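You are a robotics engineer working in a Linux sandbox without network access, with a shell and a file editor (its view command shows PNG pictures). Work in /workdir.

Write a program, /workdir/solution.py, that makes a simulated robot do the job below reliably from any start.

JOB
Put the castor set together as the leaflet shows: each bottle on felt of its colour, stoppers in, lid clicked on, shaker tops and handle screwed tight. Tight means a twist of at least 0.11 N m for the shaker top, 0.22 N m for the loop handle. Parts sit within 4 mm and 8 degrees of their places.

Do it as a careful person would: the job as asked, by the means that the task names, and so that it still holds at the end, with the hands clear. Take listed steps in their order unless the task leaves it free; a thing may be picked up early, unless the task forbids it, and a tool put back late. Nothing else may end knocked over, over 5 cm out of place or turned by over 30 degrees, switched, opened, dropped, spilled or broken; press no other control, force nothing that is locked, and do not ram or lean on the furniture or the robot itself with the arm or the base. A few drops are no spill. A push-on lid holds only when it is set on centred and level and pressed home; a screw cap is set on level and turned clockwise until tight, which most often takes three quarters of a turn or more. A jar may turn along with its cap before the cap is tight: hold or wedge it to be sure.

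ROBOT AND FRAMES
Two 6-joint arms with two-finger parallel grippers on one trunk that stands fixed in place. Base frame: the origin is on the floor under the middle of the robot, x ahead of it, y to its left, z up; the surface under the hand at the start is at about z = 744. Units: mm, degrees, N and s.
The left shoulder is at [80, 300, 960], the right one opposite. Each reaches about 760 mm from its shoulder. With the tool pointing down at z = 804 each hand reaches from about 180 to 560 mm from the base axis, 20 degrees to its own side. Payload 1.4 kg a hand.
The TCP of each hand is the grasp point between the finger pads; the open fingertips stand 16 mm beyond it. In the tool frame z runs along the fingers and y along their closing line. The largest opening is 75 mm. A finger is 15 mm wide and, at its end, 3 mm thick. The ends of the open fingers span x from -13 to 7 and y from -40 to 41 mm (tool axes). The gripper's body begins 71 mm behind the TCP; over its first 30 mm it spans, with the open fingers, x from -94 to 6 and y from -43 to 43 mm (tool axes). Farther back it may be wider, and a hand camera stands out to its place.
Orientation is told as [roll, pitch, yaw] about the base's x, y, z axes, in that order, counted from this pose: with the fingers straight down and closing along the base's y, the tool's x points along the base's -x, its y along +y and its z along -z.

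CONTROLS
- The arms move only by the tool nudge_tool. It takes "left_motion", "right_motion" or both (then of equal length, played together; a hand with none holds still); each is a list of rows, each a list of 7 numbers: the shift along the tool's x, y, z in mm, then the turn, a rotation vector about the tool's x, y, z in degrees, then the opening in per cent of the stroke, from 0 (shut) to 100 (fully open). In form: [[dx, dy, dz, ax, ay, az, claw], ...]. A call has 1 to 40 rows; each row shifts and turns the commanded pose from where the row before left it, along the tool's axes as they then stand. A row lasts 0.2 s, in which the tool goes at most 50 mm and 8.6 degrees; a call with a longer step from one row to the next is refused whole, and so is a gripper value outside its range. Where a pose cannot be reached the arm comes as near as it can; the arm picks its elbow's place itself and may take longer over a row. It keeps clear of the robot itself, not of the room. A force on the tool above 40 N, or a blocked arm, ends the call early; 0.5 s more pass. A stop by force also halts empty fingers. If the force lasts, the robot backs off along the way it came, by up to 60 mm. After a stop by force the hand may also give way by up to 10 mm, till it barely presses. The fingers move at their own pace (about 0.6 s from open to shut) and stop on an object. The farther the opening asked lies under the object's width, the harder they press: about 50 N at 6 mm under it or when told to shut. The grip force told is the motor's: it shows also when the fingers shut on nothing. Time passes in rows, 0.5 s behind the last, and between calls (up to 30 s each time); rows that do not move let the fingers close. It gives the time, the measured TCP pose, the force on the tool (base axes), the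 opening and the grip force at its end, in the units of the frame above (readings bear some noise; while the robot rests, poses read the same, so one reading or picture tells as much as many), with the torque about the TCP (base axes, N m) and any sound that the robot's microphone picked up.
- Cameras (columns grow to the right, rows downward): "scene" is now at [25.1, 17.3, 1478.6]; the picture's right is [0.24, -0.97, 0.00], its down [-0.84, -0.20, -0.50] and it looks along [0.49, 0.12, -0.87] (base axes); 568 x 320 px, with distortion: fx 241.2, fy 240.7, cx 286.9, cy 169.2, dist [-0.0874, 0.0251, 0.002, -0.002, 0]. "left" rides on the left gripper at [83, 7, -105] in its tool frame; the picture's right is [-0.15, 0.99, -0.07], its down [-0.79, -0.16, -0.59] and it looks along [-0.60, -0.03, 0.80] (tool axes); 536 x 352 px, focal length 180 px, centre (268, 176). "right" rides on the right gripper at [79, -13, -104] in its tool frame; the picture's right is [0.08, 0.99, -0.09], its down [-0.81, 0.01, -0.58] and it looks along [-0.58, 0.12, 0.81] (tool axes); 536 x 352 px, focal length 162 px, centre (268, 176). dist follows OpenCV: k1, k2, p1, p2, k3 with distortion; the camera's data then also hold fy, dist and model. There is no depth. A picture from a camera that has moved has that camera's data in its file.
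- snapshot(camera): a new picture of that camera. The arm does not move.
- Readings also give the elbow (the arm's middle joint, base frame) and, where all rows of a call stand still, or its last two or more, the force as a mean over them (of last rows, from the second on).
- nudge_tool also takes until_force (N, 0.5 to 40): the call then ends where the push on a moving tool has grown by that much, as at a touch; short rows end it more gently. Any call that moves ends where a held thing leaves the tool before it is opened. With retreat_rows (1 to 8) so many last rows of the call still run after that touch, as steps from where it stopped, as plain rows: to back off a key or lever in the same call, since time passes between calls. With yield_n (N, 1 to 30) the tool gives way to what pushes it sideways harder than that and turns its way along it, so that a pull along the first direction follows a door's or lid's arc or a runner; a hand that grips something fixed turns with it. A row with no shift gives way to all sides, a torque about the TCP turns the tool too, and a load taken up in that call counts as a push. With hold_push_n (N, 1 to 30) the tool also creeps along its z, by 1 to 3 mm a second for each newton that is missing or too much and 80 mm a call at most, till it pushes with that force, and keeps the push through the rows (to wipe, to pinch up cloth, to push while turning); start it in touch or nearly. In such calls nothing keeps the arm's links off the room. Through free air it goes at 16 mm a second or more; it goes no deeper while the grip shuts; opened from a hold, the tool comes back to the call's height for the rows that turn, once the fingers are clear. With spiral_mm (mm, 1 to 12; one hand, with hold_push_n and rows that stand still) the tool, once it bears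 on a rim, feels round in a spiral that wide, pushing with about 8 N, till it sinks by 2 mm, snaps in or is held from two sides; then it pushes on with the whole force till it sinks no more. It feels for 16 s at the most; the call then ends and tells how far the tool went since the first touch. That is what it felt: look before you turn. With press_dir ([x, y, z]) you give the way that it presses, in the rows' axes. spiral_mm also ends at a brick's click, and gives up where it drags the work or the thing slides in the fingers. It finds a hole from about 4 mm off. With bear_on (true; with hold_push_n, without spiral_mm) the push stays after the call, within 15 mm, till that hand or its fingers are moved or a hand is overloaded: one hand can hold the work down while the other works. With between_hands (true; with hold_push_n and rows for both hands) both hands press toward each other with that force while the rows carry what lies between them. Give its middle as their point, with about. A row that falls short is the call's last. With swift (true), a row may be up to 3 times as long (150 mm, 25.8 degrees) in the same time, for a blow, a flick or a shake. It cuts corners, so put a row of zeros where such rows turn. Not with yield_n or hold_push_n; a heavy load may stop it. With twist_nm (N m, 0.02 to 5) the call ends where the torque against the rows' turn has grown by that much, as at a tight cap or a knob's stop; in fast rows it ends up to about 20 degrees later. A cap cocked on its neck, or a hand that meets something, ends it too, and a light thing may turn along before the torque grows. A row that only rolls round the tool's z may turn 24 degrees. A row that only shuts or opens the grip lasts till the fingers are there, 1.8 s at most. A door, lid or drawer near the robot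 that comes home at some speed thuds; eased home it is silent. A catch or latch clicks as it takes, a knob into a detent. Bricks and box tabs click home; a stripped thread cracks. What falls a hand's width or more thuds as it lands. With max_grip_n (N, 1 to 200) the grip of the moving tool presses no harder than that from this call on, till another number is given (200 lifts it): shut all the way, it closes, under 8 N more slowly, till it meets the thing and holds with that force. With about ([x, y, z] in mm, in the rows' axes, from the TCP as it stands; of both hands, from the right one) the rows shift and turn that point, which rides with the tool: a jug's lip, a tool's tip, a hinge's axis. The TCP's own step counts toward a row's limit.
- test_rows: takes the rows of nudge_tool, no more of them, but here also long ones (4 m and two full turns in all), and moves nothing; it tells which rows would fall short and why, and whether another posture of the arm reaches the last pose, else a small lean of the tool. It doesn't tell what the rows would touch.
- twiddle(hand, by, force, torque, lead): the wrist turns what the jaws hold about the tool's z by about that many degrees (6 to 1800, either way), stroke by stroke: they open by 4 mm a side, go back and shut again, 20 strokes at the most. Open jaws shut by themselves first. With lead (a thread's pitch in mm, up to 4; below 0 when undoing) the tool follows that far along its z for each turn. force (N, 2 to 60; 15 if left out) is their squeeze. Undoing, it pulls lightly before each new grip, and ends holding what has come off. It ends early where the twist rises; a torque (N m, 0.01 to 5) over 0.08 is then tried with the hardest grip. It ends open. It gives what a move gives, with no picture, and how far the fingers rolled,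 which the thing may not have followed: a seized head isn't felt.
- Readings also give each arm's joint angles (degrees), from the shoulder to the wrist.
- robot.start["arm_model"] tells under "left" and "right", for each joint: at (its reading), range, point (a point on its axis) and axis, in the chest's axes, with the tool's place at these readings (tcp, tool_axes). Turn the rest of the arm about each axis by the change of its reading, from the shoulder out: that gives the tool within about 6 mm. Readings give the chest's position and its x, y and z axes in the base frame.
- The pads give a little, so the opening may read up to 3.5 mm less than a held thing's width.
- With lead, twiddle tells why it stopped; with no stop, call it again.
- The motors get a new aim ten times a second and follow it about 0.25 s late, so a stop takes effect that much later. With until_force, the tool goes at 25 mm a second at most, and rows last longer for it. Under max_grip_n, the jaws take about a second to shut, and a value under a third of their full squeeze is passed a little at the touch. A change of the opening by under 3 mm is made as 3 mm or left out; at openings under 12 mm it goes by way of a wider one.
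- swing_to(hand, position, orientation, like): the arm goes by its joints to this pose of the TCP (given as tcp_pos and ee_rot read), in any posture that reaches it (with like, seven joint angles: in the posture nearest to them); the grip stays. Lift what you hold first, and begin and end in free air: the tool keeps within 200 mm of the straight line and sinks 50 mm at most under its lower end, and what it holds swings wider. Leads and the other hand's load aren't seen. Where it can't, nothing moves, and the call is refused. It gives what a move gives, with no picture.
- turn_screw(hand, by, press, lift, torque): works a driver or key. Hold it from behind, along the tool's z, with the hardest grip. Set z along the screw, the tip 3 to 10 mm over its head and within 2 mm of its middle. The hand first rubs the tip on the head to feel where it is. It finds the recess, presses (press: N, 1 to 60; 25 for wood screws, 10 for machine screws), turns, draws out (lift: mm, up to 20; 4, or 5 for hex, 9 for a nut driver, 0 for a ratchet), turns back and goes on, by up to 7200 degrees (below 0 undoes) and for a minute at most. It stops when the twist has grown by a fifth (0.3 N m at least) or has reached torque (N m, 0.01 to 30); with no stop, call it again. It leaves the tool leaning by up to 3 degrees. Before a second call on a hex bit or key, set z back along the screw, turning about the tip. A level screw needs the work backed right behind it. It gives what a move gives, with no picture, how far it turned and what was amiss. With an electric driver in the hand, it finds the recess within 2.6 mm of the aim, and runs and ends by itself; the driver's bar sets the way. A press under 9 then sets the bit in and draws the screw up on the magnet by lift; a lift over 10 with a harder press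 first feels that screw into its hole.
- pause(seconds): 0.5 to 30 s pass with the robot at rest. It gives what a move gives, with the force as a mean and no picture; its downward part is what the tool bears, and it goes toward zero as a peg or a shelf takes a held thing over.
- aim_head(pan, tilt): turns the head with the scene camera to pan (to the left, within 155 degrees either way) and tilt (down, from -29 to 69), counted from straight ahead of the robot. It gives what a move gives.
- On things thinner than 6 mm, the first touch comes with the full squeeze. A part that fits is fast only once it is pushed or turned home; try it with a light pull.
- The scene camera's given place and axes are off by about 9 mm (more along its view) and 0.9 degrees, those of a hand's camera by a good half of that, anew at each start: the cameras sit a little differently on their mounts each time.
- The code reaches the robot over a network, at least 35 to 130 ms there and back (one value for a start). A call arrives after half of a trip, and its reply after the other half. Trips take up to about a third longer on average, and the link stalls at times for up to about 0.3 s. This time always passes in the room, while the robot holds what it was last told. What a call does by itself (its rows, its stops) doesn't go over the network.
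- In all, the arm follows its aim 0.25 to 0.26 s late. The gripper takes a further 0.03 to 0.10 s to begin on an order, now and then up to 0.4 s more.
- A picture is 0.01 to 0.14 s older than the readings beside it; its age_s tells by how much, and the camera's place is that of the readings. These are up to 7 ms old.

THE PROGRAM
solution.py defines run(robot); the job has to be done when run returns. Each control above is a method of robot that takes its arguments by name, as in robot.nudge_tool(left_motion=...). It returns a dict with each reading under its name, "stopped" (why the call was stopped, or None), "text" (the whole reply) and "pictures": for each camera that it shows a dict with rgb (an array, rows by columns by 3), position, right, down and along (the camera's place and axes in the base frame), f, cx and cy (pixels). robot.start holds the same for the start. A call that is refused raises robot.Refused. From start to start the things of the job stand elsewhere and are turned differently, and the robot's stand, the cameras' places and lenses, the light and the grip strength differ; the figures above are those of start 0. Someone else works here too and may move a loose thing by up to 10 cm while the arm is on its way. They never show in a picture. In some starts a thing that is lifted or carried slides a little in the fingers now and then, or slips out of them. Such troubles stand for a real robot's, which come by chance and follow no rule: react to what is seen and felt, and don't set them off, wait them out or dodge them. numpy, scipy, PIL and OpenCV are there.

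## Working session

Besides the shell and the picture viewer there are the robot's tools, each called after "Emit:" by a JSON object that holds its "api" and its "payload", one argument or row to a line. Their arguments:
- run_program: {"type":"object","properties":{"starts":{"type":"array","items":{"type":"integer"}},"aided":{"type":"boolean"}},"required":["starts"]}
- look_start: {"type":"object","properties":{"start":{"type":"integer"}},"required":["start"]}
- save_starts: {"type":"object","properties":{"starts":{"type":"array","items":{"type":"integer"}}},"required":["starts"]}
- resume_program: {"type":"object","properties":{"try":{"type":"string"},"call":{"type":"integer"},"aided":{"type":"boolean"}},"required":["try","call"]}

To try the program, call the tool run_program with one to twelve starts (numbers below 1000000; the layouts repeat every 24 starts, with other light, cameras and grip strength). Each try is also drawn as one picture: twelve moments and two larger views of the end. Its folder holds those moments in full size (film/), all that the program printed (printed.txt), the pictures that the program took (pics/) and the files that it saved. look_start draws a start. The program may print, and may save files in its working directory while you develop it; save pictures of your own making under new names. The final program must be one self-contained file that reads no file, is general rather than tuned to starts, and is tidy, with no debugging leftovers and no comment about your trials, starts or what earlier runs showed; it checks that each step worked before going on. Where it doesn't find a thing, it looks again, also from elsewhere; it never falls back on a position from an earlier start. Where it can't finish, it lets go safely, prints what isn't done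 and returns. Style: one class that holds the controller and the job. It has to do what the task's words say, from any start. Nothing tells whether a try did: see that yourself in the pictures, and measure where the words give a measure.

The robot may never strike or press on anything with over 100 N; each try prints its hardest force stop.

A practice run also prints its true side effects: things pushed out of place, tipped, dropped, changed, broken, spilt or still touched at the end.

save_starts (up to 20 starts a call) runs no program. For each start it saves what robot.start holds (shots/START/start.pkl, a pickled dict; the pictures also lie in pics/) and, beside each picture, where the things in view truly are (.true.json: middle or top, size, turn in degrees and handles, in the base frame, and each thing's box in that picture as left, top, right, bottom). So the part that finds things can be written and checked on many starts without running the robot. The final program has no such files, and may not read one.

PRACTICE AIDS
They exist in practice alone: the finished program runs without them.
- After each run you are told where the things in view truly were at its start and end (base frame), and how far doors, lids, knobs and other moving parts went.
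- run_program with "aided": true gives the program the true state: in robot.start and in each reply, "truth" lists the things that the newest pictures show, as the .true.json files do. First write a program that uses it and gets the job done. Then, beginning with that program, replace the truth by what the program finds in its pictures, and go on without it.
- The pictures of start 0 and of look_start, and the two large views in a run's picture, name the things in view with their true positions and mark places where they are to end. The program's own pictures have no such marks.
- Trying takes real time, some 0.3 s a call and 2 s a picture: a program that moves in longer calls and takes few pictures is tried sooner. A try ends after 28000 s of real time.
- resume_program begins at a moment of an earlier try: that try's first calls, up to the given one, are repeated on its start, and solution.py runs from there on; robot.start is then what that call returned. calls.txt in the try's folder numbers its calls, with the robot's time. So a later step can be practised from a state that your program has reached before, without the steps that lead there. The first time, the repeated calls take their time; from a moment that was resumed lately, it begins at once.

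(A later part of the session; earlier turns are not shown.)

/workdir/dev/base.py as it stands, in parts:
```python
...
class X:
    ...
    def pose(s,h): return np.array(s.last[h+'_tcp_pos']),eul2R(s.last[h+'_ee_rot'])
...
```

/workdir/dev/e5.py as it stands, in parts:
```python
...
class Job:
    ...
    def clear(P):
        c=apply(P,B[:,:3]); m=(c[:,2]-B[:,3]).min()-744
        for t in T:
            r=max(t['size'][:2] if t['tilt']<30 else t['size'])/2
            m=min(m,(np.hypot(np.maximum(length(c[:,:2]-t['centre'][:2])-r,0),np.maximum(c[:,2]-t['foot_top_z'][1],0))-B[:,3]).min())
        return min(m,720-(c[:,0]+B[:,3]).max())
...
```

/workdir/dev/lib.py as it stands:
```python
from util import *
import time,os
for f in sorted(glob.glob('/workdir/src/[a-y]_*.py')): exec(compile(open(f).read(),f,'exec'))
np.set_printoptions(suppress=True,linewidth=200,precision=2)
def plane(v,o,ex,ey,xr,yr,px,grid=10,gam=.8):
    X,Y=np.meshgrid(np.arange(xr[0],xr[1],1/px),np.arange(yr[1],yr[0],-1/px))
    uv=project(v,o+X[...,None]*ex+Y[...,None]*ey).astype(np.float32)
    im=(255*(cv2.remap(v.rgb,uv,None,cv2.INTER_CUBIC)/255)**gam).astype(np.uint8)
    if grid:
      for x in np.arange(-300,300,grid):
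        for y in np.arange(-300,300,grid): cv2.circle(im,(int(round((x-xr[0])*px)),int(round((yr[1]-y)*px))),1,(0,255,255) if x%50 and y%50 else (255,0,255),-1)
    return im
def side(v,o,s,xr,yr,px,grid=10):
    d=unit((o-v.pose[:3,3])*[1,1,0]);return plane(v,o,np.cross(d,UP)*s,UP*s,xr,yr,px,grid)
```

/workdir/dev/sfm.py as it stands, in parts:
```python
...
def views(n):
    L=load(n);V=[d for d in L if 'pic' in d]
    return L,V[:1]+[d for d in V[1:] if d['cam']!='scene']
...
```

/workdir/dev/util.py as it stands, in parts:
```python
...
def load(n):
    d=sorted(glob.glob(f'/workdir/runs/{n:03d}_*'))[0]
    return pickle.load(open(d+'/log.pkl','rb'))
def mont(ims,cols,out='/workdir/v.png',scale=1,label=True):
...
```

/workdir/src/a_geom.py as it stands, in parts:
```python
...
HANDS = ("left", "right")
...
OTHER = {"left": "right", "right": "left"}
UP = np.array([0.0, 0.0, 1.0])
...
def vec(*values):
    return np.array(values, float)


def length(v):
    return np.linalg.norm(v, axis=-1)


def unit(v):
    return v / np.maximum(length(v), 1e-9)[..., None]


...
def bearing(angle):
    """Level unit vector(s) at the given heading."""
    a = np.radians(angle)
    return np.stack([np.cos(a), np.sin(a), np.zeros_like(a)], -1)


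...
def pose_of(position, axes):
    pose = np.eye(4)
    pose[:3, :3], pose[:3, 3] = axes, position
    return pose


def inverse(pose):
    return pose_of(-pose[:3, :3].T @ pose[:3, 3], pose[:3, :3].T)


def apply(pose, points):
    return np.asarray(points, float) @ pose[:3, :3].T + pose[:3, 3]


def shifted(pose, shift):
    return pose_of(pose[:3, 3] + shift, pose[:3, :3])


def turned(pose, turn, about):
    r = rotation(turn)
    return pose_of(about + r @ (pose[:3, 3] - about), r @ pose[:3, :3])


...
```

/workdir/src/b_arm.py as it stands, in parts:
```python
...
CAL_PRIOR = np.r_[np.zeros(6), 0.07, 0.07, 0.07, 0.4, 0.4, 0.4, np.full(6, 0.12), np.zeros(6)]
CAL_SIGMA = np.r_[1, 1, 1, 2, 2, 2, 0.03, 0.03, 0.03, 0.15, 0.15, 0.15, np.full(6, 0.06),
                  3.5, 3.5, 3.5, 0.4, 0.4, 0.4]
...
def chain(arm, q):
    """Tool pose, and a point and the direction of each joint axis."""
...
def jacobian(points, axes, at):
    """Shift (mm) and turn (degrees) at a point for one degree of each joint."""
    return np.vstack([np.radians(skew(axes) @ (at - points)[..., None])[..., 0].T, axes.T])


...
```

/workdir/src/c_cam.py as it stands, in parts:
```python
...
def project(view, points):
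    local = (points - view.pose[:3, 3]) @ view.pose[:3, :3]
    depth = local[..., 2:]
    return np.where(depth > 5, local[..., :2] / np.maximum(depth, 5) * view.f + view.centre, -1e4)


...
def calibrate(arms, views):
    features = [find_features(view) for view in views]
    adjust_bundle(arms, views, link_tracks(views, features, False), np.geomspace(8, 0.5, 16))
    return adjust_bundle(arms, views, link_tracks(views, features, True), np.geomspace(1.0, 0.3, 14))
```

View /workdir/v.png

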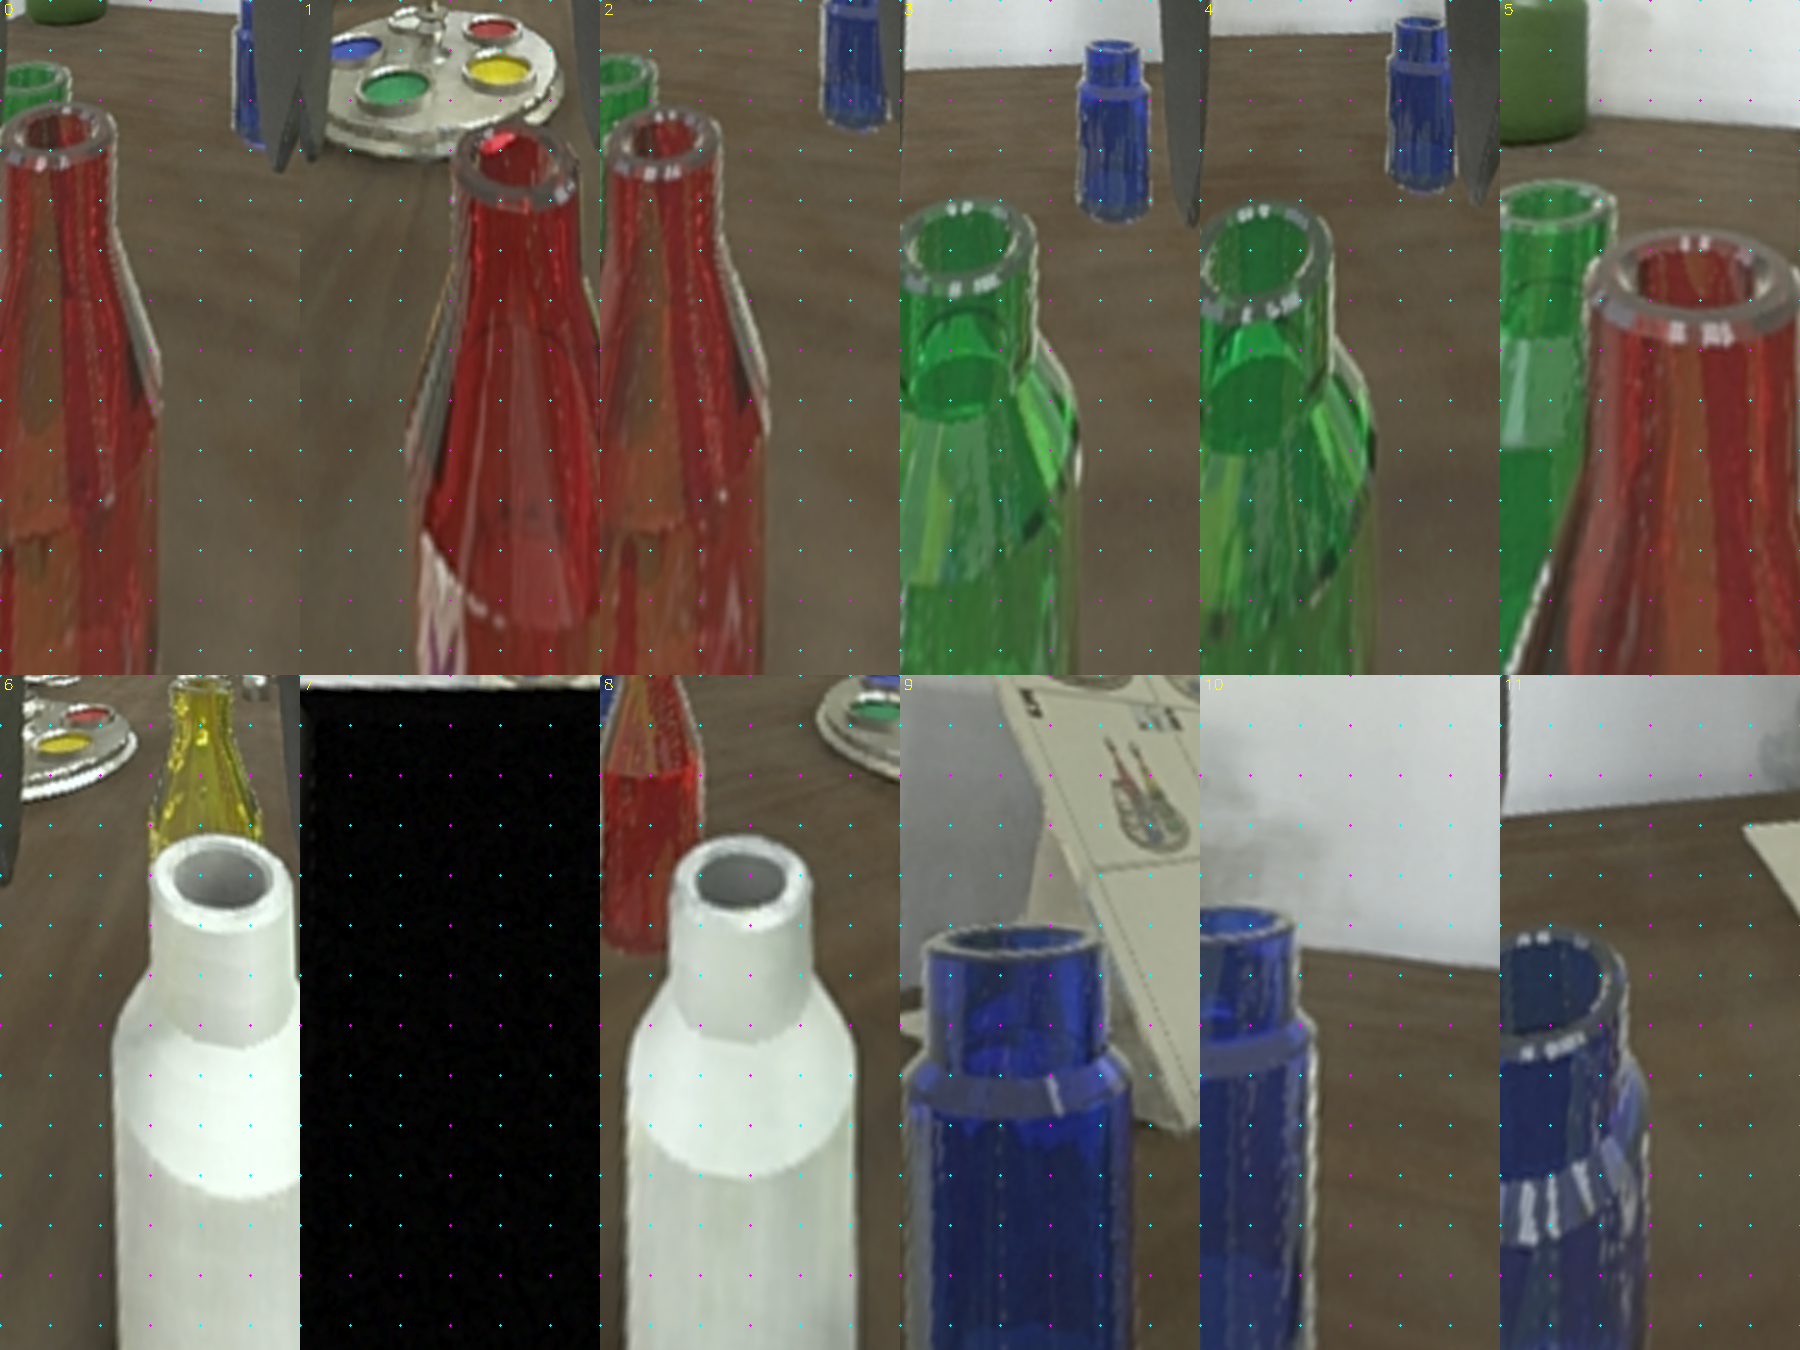

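View /workdir/v2.png

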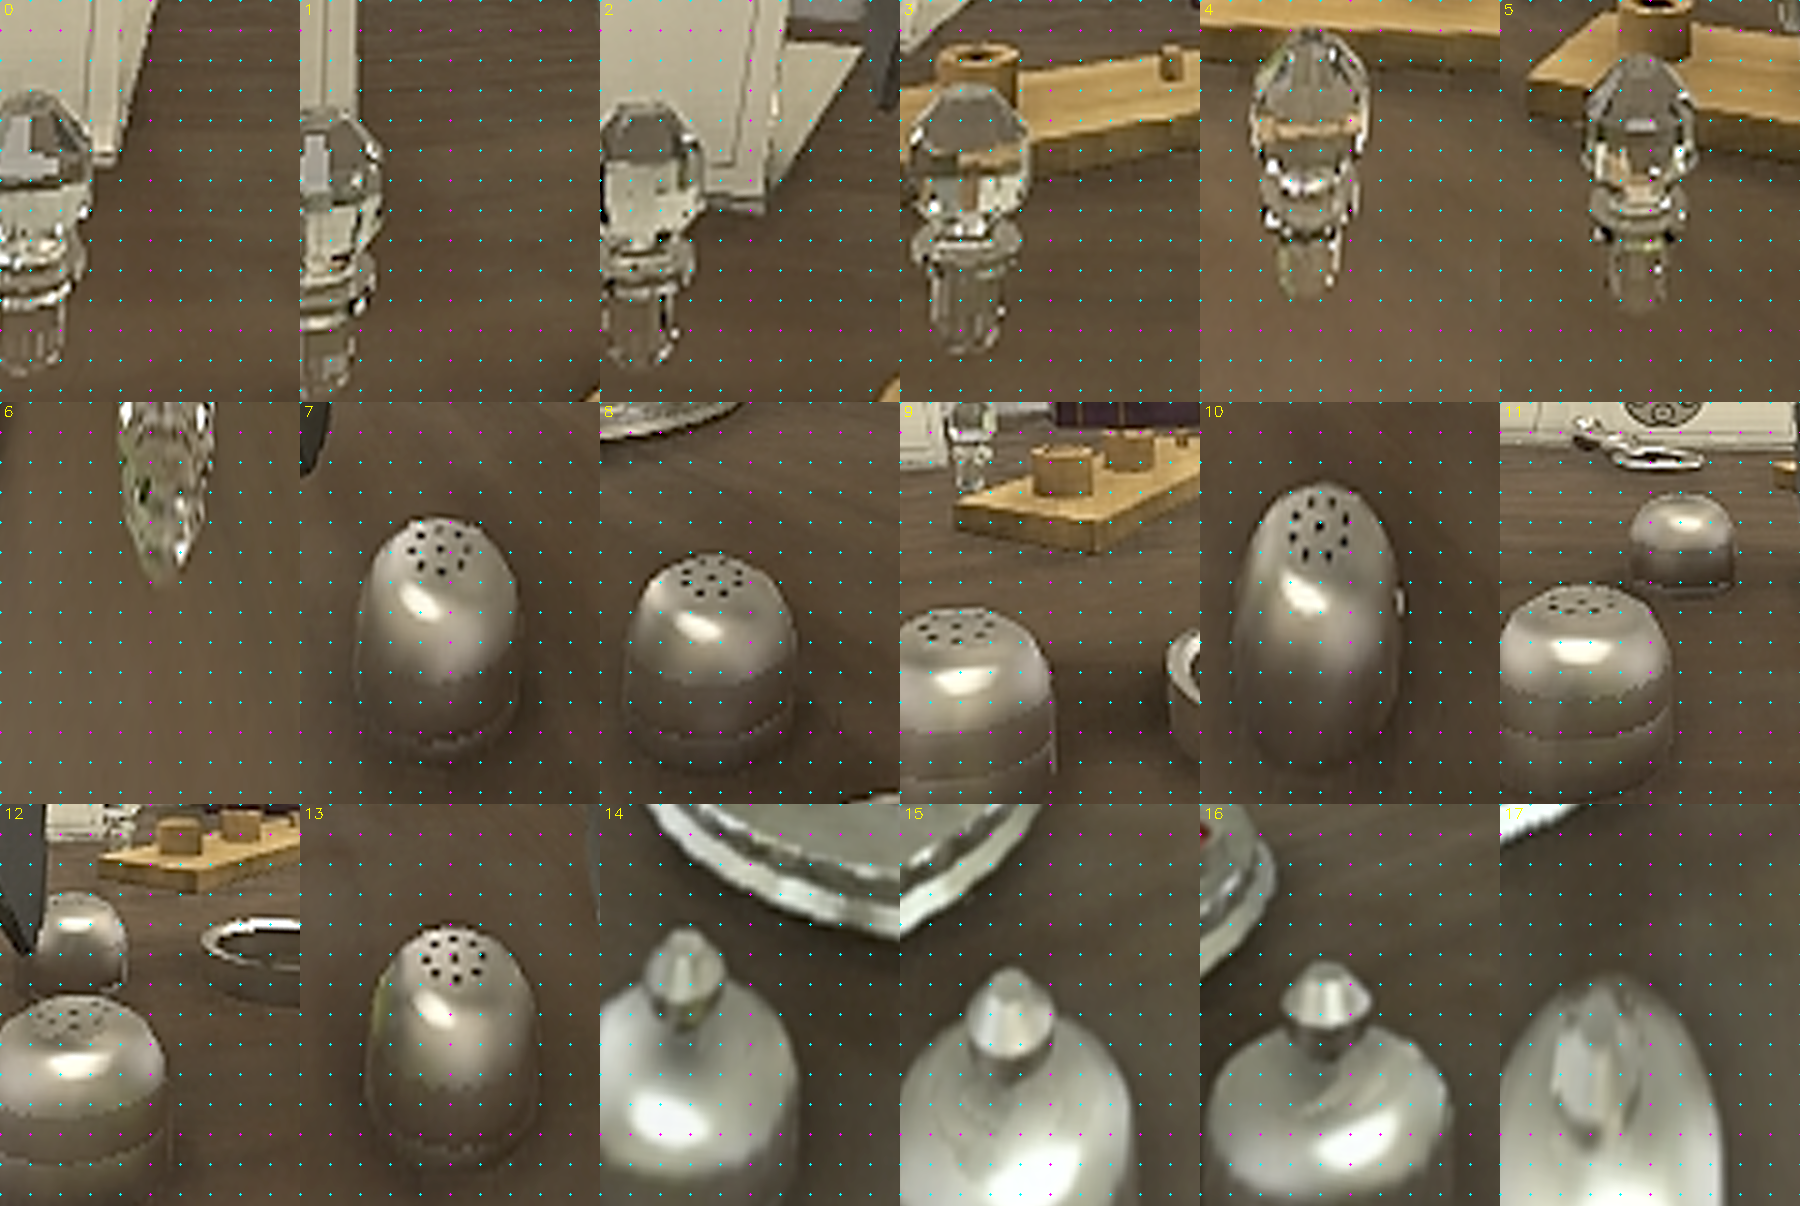

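```bash
cd /workdir/dev; export OPENBLAS_NUM_THREADS=1; cat > a7.py <<'E'
import lib
from lib import *
old=lib.place_view;P0=lib.CAL_PRIOR.copy();S0=lib.CAL_SIGMA.copy()
def place_view(view):
    a=view.arm
    if a is None: return old(view)
    bc,j=old(view)
    _,pts,ax=chain(a,view.motors)
    B=shifted(turned(np.eye(4),np.r_[a.cal[27:29],0],a.points[0]),a.cal[24:27])
    ll=np.c_[unit(pts[2]-pts[1]),unit(pts[3]-pts[2])]
    view.pose=shifted(B@view.pose,ll@a.cal[29:31]);view.tool=shifted(B@view.tool,ll@a.cal[29:31])
    return np.hstack([bc,np.eye(6)[:,:3],jacobian(a.points[[0,0]],np.eye(3)[:2],view.pose[:3,3]),np.vstack([ll,0*ll])]),j
lib.place_view=place_view
for sb,sr,sl in ((1e-3,1e-3,1e-3),(20,1e-3,1e-3),(20,2,1e-3),(20,2,3)):
  lib.CAL_PRIOR=np.r_[P0,np.zeros(7)];lib.CAL_SIGMA=np.r_[S0,[sb]*3,sr,sr,sl,sl];lib.CAL_SIGMA[:6]=2.5
  for run in (10,6):
    if run==10: arms,V,T=load(10);V=[v for v in V if v.tag=='cal']
    else: arms,V=pickle.load(open('v6.pkl','rb'));V=V[:1]+V[1:30]+V[41:70]
    for a in arms.values(): a.cal=np.r_[a.cal,np.zeros(7)]
    W,n=calibrate(list(arms.values()),V);print(run,sb,sr,sl,len(W),n.sum(),'scene',V[0].slack,np.std([v.slack for v in V[1:]]).round(4))
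    for a in arms.values(): print('   ',a.cal[:6],a.cal[18:24],a.cal[24:])
E
python3 a7.py
```

```text
10 0.001 0.001 0.001 798 3563 scene [ 18.16  -3.76 -16.97   0.25   1.48   2.63] 0.0285
    [-2.68  0.56 -0.09  2.22 -1.08  0.09] [ 0.87 -1.44  2.38  0.1  -0.29  0.04] [ 0.  0. -0.  0.  0. -0. -0.]
    [ 1.76  0.04 -0.08 -3.82 -1.52 -1.98] [-3.5   2.83  2.92 -0.01  0.22 -0.12] [-0. -0.  0. -0. -0.  0. -0.]
6 0.001 0.001 0.001 900 3903 scene [-19.68  -8.35   6.95  -0.03   0.49   1.23] 0.0245
    [-1.    0.09  0.3   2.81 -1.65  0.87] [-3.11  1.33  5.96 -0.55 -0.46 -0.07] [ 0.  0. -0. -0. -0. -0. -0.]
    [ 0.59  0.13  0.01  1.77  0.59 -0.86] [ 4.31  0.66  4.82  0.36 -0.08 -0.05] [ 0. -0. -0.  0.  0. -0. -0.]
10 20 0.001 0.001 801 3593 scene [ 10.29  -4.62 -11.01   0.35   1.63  -0.11] 0.027
    [ 0.14  0.53 -0.15  2.3  -1.11  0.11] [ 0.92 -1.46  2.19  0.1  -0.29  0.04] [ 4.74 -0.09  3.01  0.    0.    0.    0.  ]
    [-0.96  0.45  0.15 -4.36 -1.53 -1.94] [-3.13  3.    3.84  0.02  0.23 -0.12] [-25.4   -1.72   8.38  -0.    -0.     0.    -0.  ]
6 20 0.001 0.001 892 3881 scene [  9.07  -4.68 -15.27  -0.18   0.84  -0.34] 0.0239
    [ 0.47  0.1   0.32  2.76 -1.7   0.94] [-2.98  1.31  5.74 -0.6  -0.46 -0.07] [ 36.86  -0.55 -30.65   0.    -0.    -0.     0.  ]
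    [-0.69  0.23 -0.06  1.74  0.57 -0.78] [ 4.36  0.84  4.84  0.4  -0.07 -0.06] [ 21.95  -2.83 -30.21  -0.     0.    -0.     0.  ]
10 20 2 0.001 792 3546 scene [  7.88  -2.75 -10.52  -0.19   0.26  -0.08] 0.0244
    [ 0.05  0.48 -0.12  2.3  -1.22  0.12] [ 0.85 -1.43  2.2   0.13 -0.3   0.04] [15.09 -3.65  0.82 -0.34 -1.43  0.    0.  ]
    [-0.94  0.23  0.3  -4.33 -1.69 -1.9 ] [-3.33  2.79  3.96 -0.02  0.24 -0.12] [-14.55  -5.24  10.52  -0.81  -1.46  -0.    -0.  ]
6 20 2 0.001 897 3885 scene [  9.53  -3.84 -12.38  -0.44   0.59  -0.17] 0.0233
    [ 0.19  0.14  0.34  2.76 -1.75  0.95] [-2.99  1.33  5.78 -0.6  -0.47 -0.07] [ 37.44  -3.76 -41.54  -0.32  -1.34  -0.     0.  ]
    [-0.4  -0.1  -0.08  1.76  0.58 -0.76] [ 4.4   0.89  4.88  0.4  -0.09 -0.06] [ 25.31  -6.25 -37.68  -0.51  -0.98  -0.     0.  ]
10 20 2 3 796 3552 scene [  7.94  -2.67 -10.27  -0.18   0.26  -0.11] 0.0239
    [ 0.08  0.38 -0.15  2.38 -1.23  0.12] [ 1.24 -1.41  2.46  0.12 -0.31  0.04] [15.22 -2.66 -0.98 -0.33 -1.44  0.92  1.09]
    [-0.98  0.4   0.16 -4.3  -1.69 -1.91] [-3.07  2.91  4.01  0.    0.25 -0.12] [-13.87  -5.42   9.66  -0.8   -1.43   0.35  -0.83]
6 20 2 3 898 3887 scene [  8.79  -3.59 -11.09  -0.44   0.6   -0.22] 0.0234
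    [ 0.25  0.16  0.4   2.68 -1.78  0.95] [-2.4   1.39  6.34 -0.6  -0.46 -0.07] [ 36.52  -1.68 -42.2   -0.3   -1.34   1.09   1.93]
    [-0.46 -0.07 -0.07  1.72  0.58 -0.76] [ 4.99  0.82  5.3   0.4  -0.08 -0.06] [ 24.14  -7.34 -38.52  -0.51  -0.97   0.92   1.38]
```

```bash
cd /workdir/src; cat > e_fit.py <<'E'
# ---------------------------------------------------------------- fitting outlines to pictures

def sample(image, pixels):
    """Bilinear look-up; zero outside the image."""
    flat = np.ascontiguousarray(pixels, np.float32).reshape(-1, 2)
    grid = np.resize(flat, (-(-len(flat) // 1024), 1024, 2))
    values = cv2.remap(image, grid, None, cv2.INTER_LINEAR).reshape((-1,) + image.shape[2:])
    return values[:len(flat)].reshape(pixels.shape[:-1] + image.shape[2:])


def edge_field(view, blur):
    """Edge direction as a doubled angle, scaled by the edge's strength against its surroundings."""
    if blur not in view.edges:
        rgb = cv2.GaussianBlur(np.sqrt(view.rgb.astype(np.float32) + 8), (0, 0), blur)
        grey = rgb.mean(2, keepdims=True)
        mixed = grey + 2.0 * (rgb - grey)
        gx, gy = cv2.Scharr(mixed, -1, 1, 0) / 32, cv2.Scharr(mixed, -1, 0, 1) / 32
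        xx, xy, yy = (gx * gx).mean(2), (gx * gy).mean(2), (gy * gy).mean(2)
        strength = np.sqrt(xx + yy) + 1e-6
        around = cv2.GaussianBlur(cv2.dilate(strength, np.ones((5, 5))), (0, 0), 1.5 * blur)
        view.edges[blur] = np.dstack([xx - yy, 2 * xy]) / (strength * (around + 0.12 / blur))[..., None]
    return view.edges[blur]


def hull_of(view, points):
    """A convex piece as the view sees it, or None where it is not in front of the camera."""
    pixels = project(view, points)
    front = pixels[:, 0] > -1e4
    if front.sum() < 3:
        return None
    points, pixels = points[front], pixels[front]
    order = cv2.convexHull(pixels.astype(np.float32), returnPoints=False).ravel()
    corners = pixels[order]
    sides = np.roll(corners, -1, 0) - corners
    normals = unit(sides[:, ::-1] * [1, -1])
    return Record(points=points[order], corners=corners, sides=length(sides), normals=normals,
                  offsets=(normals * corners).sum(1), depth=length(points.mean(0) - view.pose[:3, 3]))


def hulls_of(view, pieces, pose):
    return [hull for hull in (hull_of(view, apply(pose, piece)) for piece in pieces) if hull]


def outside(hull, pixels):
    return (pixels @ hull.normals.T - hull.offsets).max(1)


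def paint(view, hulls, grow=0):
    mask = np.zeros(view.rgb.shape[:2], np.uint8)
    for hull in hulls:
        cv2.fillConvexPoly(mask, np.round(hull.corners * 8).astype(np.int32), 1, cv2.LINE_8, 3)
    return cv2.dilate(mask, np.ones((2 * grow + 1, 2 * grow + 1))) > 0


def outline(view, shape, pose, covers=()):
    """Visible points of a shape's silhouette and drawn circles, with their normals in the picture."""
    hulls = hulls_of(view, shape.solids, pose)
    points, normals = [np.zeros((0, 3))], [np.zeros((0, 2))]
    for hull in hulls:
        run = np.r_[0, np.cumsum(hull.sides)]
        at = np.arange(0, run[-1], max(1.5, run[-1] / 120))
        side = np.searchsorted(run, at, "right") - 1
        share = ((at - run[side]) / hull.sides[side])[:, None]
        along = hull.points[side] * (1 - share) + np.roll(hull.points, -1, 0)[side] * share
        beyond = project(view, along) + 0.2 * hull.normals[side]
        bare = np.ones(len(along), bool)
        for other in hulls:
            bare &= outside(other, beyond) > 0
        points.append(along[bare])
        normals.append(hull.normals[side][bare])
    for line in shape.lines:
        line = apply(pose, line)
        pixels = project(view, line)
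        points.append(line)
        normals.append(unit(np.roll(pixels, -1, 0) - np.roll(pixels, 1, 0))[:, ::-1] * [1, -1])
    points, normals = np.vstack(points), np.vstack(normals)
    if not len(points):
        return points, normals
    pixels, depth = project(view, points), length(points - view.pose[:3, 3])
    seen = sample(view.clear, pixels) > 0.99
    for hull in covers:
        seen &= (outside(hull, pixels) > 1) | (depth < hull.depth)
    return points[seen], normals[seen]


def fit_shape(views, shape, pose, reach, others=(), pivot=None, axes=np.eye(3), trust=0.0):
    """Moves a shape until its outline lies on the edges of all views.

    reach holds how far to search: shift along and turn about the axes, and per cent of size.
    trust is what a change by the whole reach costs.  The score is the mean edge agreement.
    """
    reach = np.r_[reach, np.zeros(7 - len(reach))].astype(float)
    pivot = pose[:3, 3] if pivot is None else pivot
    covers = [[hull for thing in others for hull in hulls_of(view, thing.shape.pieces, thing.pose)] for view in views]
    random = np.random.default_rng(0)

    def changes(steps):
        turn = Rotation.from_rotvec(steps[:, 3:6] @ axes.T, degrees=True).as_matrix()
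        change = np.tile(np.eye(4), (len(steps), 1, 1))
        change[:, :3, :3] = turn * (1 + steps[:, 6, None, None] / 100)
        change[:, :3, 3] = pivot + steps[:, :3] @ axes.T - change[:, :3, :3] @ pivot
        return change

    def scorer(step, blur, most):
        base = changes(step[None])[0]
        outlines = [outline(view, shape, base @ pose, cover) for view, cover in zip(views, covers)]
        count = sum(len(points) for points, _ in outlines)
        skip = count // most + 1

        def scores(steps):
            change = changes(steps) @ np.linalg.inv(base)
            total = np.zeros(len(steps))
            for view, (points, normals) in zip(views, outlines):
                points, (nx, ny) = points[::skip], normals[::skip].T
                if len(points):
                    camera = (inverse(view.pose) @ change)[:, :3].astype(np.float32)
                    local = (camera.reshape(-1, 4) @ np.c_[points, np.ones(len(points))].T.astype(np.float32))
                    local = local.reshape(len(steps), 3, -1)
                    gain = np.float32(view.f) / np.maximum(local[:, 2], 1)
                    field = cv2.remap(edge_field(view, blur), local[:, 0] * gain + float(view.centre[0]),
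                                      local[:, 1] * gain + float(view.centre[1]), cv2.INTER_LINEAR)
                    total += field.reshape(len(steps), -1) @ np.c_[nx * nx - ny * ny, 2 * nx * ny].ravel().astype(np.float32)
            return total * skip / max(count, 30)
        return scores, count

    def cost(steps):
        return trust * ((steps / np.maximum(reach, 1e-9)) ** 2).sum(1)

    crowd = np.vstack([np.zeros(7), random.uniform(-1, 1, (1500, 7)) * reach])
    best = crowd[:1]
    for blur, rounds in ((1.6, (40, 30, 20)), (0.8, (25, 20, 15, 12)), (0.7, (12, 10, 10, 8))):
        scores, count = scorer(best[0], blur, 600 if blur > 1 else 2000)
        for kept in rounds:
            best = crowd[np.argsort(cost(crowd) - scores(crowd))[:kept]]
            a, b, c = best[random.integers(kept, size=(3, 300))]
            crowd = np.vstack([best, a + (b - c) * random.uniform(0, 1, (300, 1))
                               + random.normal(size=(300, 7)) * reach * random.uniform(0, 0.05 * blur ** 2, (300, 1))])
    return Record(pose=changes(best[:1])[0] @ pose, step=best[0], score=scores(best[:1])[0], count=count)


E
cat > d_shapes.py <<'E'
# ---------------------------------------------------------------- the parts' shapes

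def circle(radius, z, centre=(0, 0, 0), count=24):
    return bearing(np.arange(count) * 360 / count) * radius + UP * z + centre


def lathe(profile):
    """Convex pieces of a turned body; the profile lists (radius, height) from the foot up."""
    return [np.vstack([circle(*low), circle(*high)]) for low, high in zip(profile, profile[1:])]


def turned_shape(profile, mouth=()):
    pieces = lathe(profile)
    return Record(pieces=pieces, solids=pieces, lines=[circle(*ring, count=48) for ring in mouth],
                  profile=np.array(profile, float), height=profile[-1][1])


E
cd ../dev; cat >> lib.py <<'E'
def overlay(v,items,size=300,pad=12,others=()):
    P=[project(v,outline(v,sh,po,[h for t in others for h in hulls_of(v,t.shape.pieces,t.pose)])[0]) for sh,po in items]
    A=np.vstack(P)
    if len(A)==0: return np.zeros((size,size,3),np.uint8)
    c=(A.max(0)+A.min(0))/2;k=size/(np.ptp(A,axis=0).max()+2*pad)
    sg=-1 if v.arm else 1
    im=cv2.warpAffine(v.rgb,np.c_[np.eye(2)*k*sg,size/2-sg*k*c],(size,size),flags=cv2.INTER_CUBIC);im=(255*(im/255)**.8).astype(np.uint8)
    for p,col in zip(P,[(0,255,255),(255,0,255),(255,255,0),(0,255,0)]*5):
        u=np.clip(np.round((p-c)*k*sg+size/2).astype(int),0,size-2);im[u[:,1],u[:,0]]=col;im[u[:,1],u[:,0]+1]=col
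    return im
E
cat > a8.py <<'E'
from lib import *
arms,V,T=load(10);s=194/180
for v in V: v.edges={};v.clear=v.clear.astype(np.float32)
for h in HANDS:
    Vh=[v for v in V if v.arm is arms[h] and v.tag not in('hand','claw')];o=arms[OTHER[h]].cal.copy()
    calibrate(list(arms.values()),Vh);arms[OTHER[h]].cal=o;print(arms[h].cal)
for v in V: place_view(v)
SH={'red vinegar bottle':turned_shape([(19,0),(19,58),(10.3,86),(10.3,104)],[(6.5,104)]),
'green pepper shaker':turned_shape([(19,0),(19,60),(12,72),(12,90)],[(8.5,90)]),
'blue mustard jar':turned_shape([(19,0),(19,60),(15,65),(15,82)],[(12,82)]),
'glass stopper':turned_shape([(5.5,0),(6,15),(9.5,16),(9.5,19),(7,22),(11,30),(10,37),(4,44)]),
'shaker top':turned_shape([(16,0),(16,12),(14.5,17),(11,21),(6,23)]),
'mustard lid':turned_shape([(19,0),(19,10),(16,16),(9,20),(3,22),(6,27),(2,33)])}
SH['yellow oil bottle']=SH['red vinegar bottle'];SH['white salt shaker']=SH['green pepper shaker']
ims=[];res=[]
for h in HANDS:
    A=[];B=[]
    for t in T:
        if t['name'] not in SH: continue
        o=vec(*t['centre'][:2],744);vs=[v for v in V if v.arm is arms[h] and v.tag not in('hand','claw') and length(v.pose[:3,3]-o)<330 and sample(v.clear,project(v,o[None]+UP*30))[0]>.5]
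        if len(vs)<4: continue
        t0=time.time();P=pose_of(o,np.eye(3)*s)
        f=fit_shape([v for v in vs if v.tag!=t['name']],SH[t['name']],P,[28,28,12]);f=fit_shape(vs,SH[t['name']],f.pose,[4,4,4])
        print(h,t['name'],len(vs),o,f.pose[:3,3]-o,round(f.score,2),'%.1f'%(time.time()-t0));A.append(f.pose[:3,3]);B.append(o);res.append((h,t['name'],f.pose,vs))
        ims+=[overlay(v,[(SH[t['name']],f.pose)]) for v in vs if v.tag==t['name']][:2]
    A=np.array(A);B=np.array(B);r=Rotation.align_vectors(B-B.mean(0),A-A.mean(0))[0];print(r.as_rotvec(degrees=True),'base',r.apply(arms[h].points[0]-A.mean(0))+B.mean(0)-arms[h].points[0]);print((r.apply(A-A.mean(0))+B.mean(0)-B).T)
mont(ims[:24],6);pickle.dump((arms,V,T,res),open('v10.pkl','wb'))
E
export OPENBLAS_NUM_THREADS=1; python3 a8.py
```

```text
[ 0.72  0.61  0.09  2.23 -1.24  0.08  0.09  0.04  0.01  0.22  0.3   0.3   0.12  0.02  0.07  0.16  0.11  0.03  0.51 -1.5   2.26  0.1  -0.3   0.04]
[ 0.19  0.3   0.48 -4.39 -1.7  -1.87  0.06  0.04  0.03  0.24  0.26  0.34  0.13  0.12  0.12  0.07  0.1   0.04 -3.08  3.18  4.32  0.03  0.22 -0.15]Traceback (most recent call last):
  File "/workdir/dev/a8.py", line 23, in <module>
    f=fit_shape([v for v in vs if v.tag!=t['name']],SH[t['name']],P,[28,28,12]);f=fit_shape(vs,SH[t['name']],f.pose,[4,4,4])
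  File "/workdir/src/e_fit.py", line 132, in fit_shape
    scores, count = scorer(best[0], blur, 600 if blur > 1 else 2000)
                    ~~~~~~^^^^^^^^^^^^^^^^^^^^^^^^^^^^^^^^^^^^^^^^^^
  File "/workdir/src/e_fit.py", line 106, in scorer
    outlines = [outline(view, shape, base @ pose, cover) for view, cover in zip(views, covers)]
                ~~~~~~~^^^^^^^^^^^^^^^^^^^^^^^^^^^^^^^^^
  File "/workdir/src/e_fit.py", line 63, in outline
    share = ((at - run[side]) / hull.sides[side])[:, None]
                                ~~~~~~~~~~^^^^^^
IndexError: index 26 is out of bounds for axis 0 with size 26
```

View /workdir/v.png

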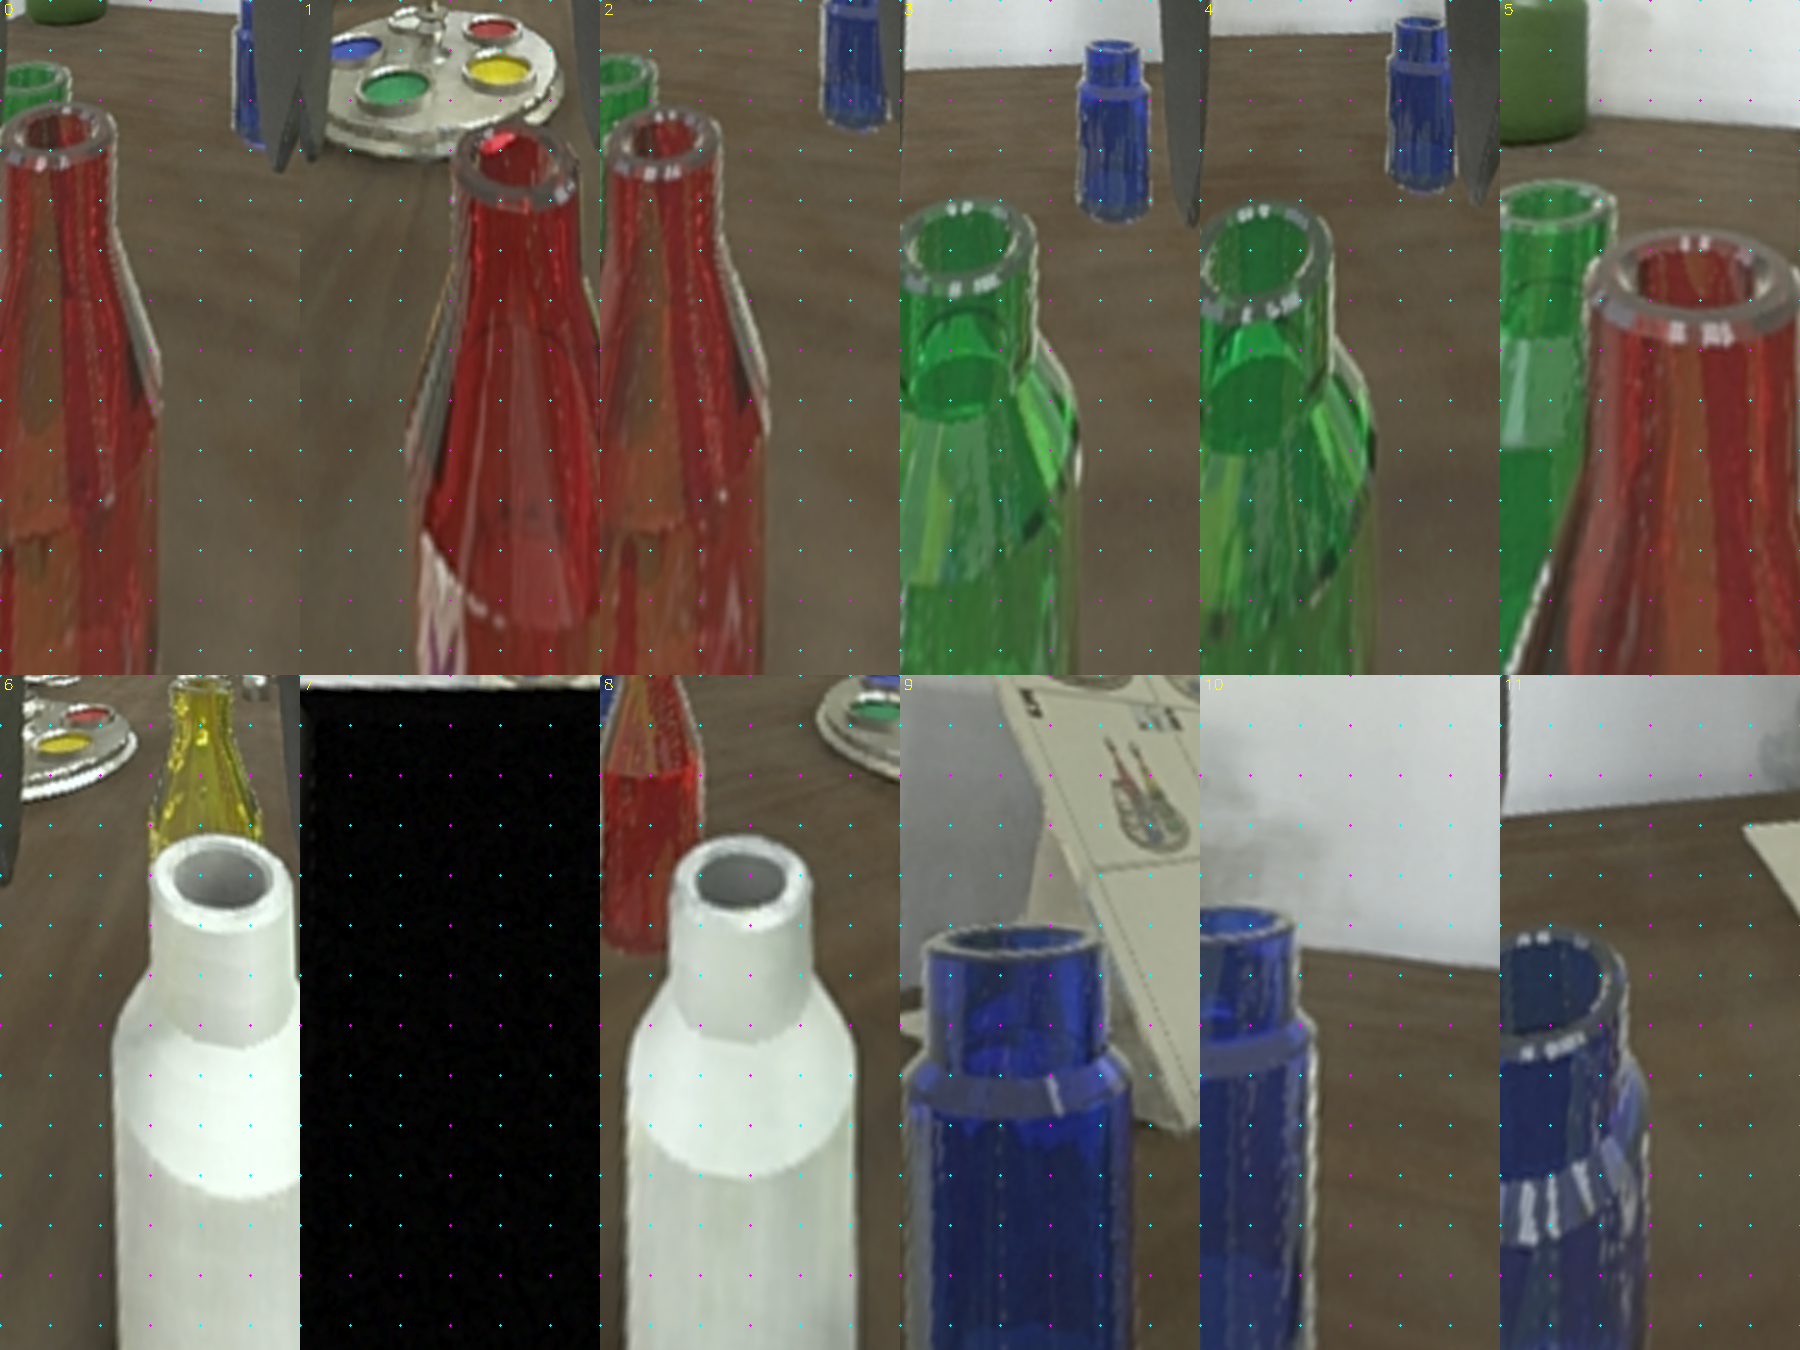

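```bash
cd /workdir/dev; sed -i 's/at = np.arange(0, run\[-1\], max(1.5, run\[-1\] \/ 120))/at = np.arange(0, run[-1] - 0.1, max(1.5, run[-1] \/ 120))/' ../src/e_fit.py; export OPENBLAS_NUM_THREADS=1; python3 a8.py
```

```text
[ 0.72  0.61  0.09  2.23 -1.24  0.08  0.09  0.04  0.01  0.22  0.3   0.3   0.12  0.02  0.07  0.16  0.11  0.03  0.51 -1.5   2.26  0.1  -0.3   0.04]
[ 0.19  0.3   0.48 -4.39 -1.7  -1.87  0.06  0.04  0.03  0.24  0.26  0.34  0.13  0.12  0.12  0.07  0.1   0.04 -3.08  3.18  4.32  0.03  0.22 -0.15]
left red vinegar bottle 15 [384. 407. 744.] [-10.65  -6.72  -4.77] 0.35 0.9
left yellow oil bottle 10 [278. 338. 744.] [-13.24  -5.51  -2.16] 0.34 0.3
left green pepper shaker 10 [431. 451. 744.] [-9.55 -8.26 -6.08] 0.38 0.1
left white salt shaker 7 [252. 416. 744.] [-11.62  -4.6   -0.07] 0.47 0.1
left blue mustard jar 8 [616. 405. 744.] [-10.03 -11.58 -10.31] 0.47 0.3
left shaker top 4 [411. -61. 744.] [-22.11  -8.03  -1.85] 0.52 0.3
left shaker top 6 [324. -51. 744.] [-21.66  -5.46   1.25] 0.47 0.2
left mustard lid 15 [336. 132. 744.] [-17.93  -7.02  -0.79] 0.54 0.6
[ 0.44 -1.51  1.31] base [ 8.88 -1.22 -4.65]
[[ 0.47 -0.56  0.6  -0.8   1.25 -0.27 -0.14 -0.54]
 [ 0.6  -0.67  0.15 -0.35  1.09 -0.24  0.33 -0.92]
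 [-0.32 -1.08 -0.04  0.93  0.26 -0.41  0.48  0.19]]
right glass stopper 14 [ 642. -122.  744.] [  8.56   9.01 -16.07] 0.27 1.0
right glass stopper 20 [ 503. -217.  744.] [  9.66   7.14 -11.41] 0.22 1.2
right shaker top 23 [411. -61. 744.] [ 6.9   5.91 -8.46] 0.45 0.7
right shaker top 21 [324. -51. 744.] [ 7.21  4.87 -6.49] 0.45 0.2
right mustard lid 4 [336. 132. 744.] [ 5.16  5.66 -6.21] 0.36 0.1
[-0.01 -1.76 -0.73] base [-16.03  -1.47  -2.31]
[[ 0.44  0.24 -0.59 -0.18  0.09]
 [-0.04 -0.15 -0.19 -0.13  0.51]
 [-0.21  0.23  0.26 -0.43  0.14]]
```

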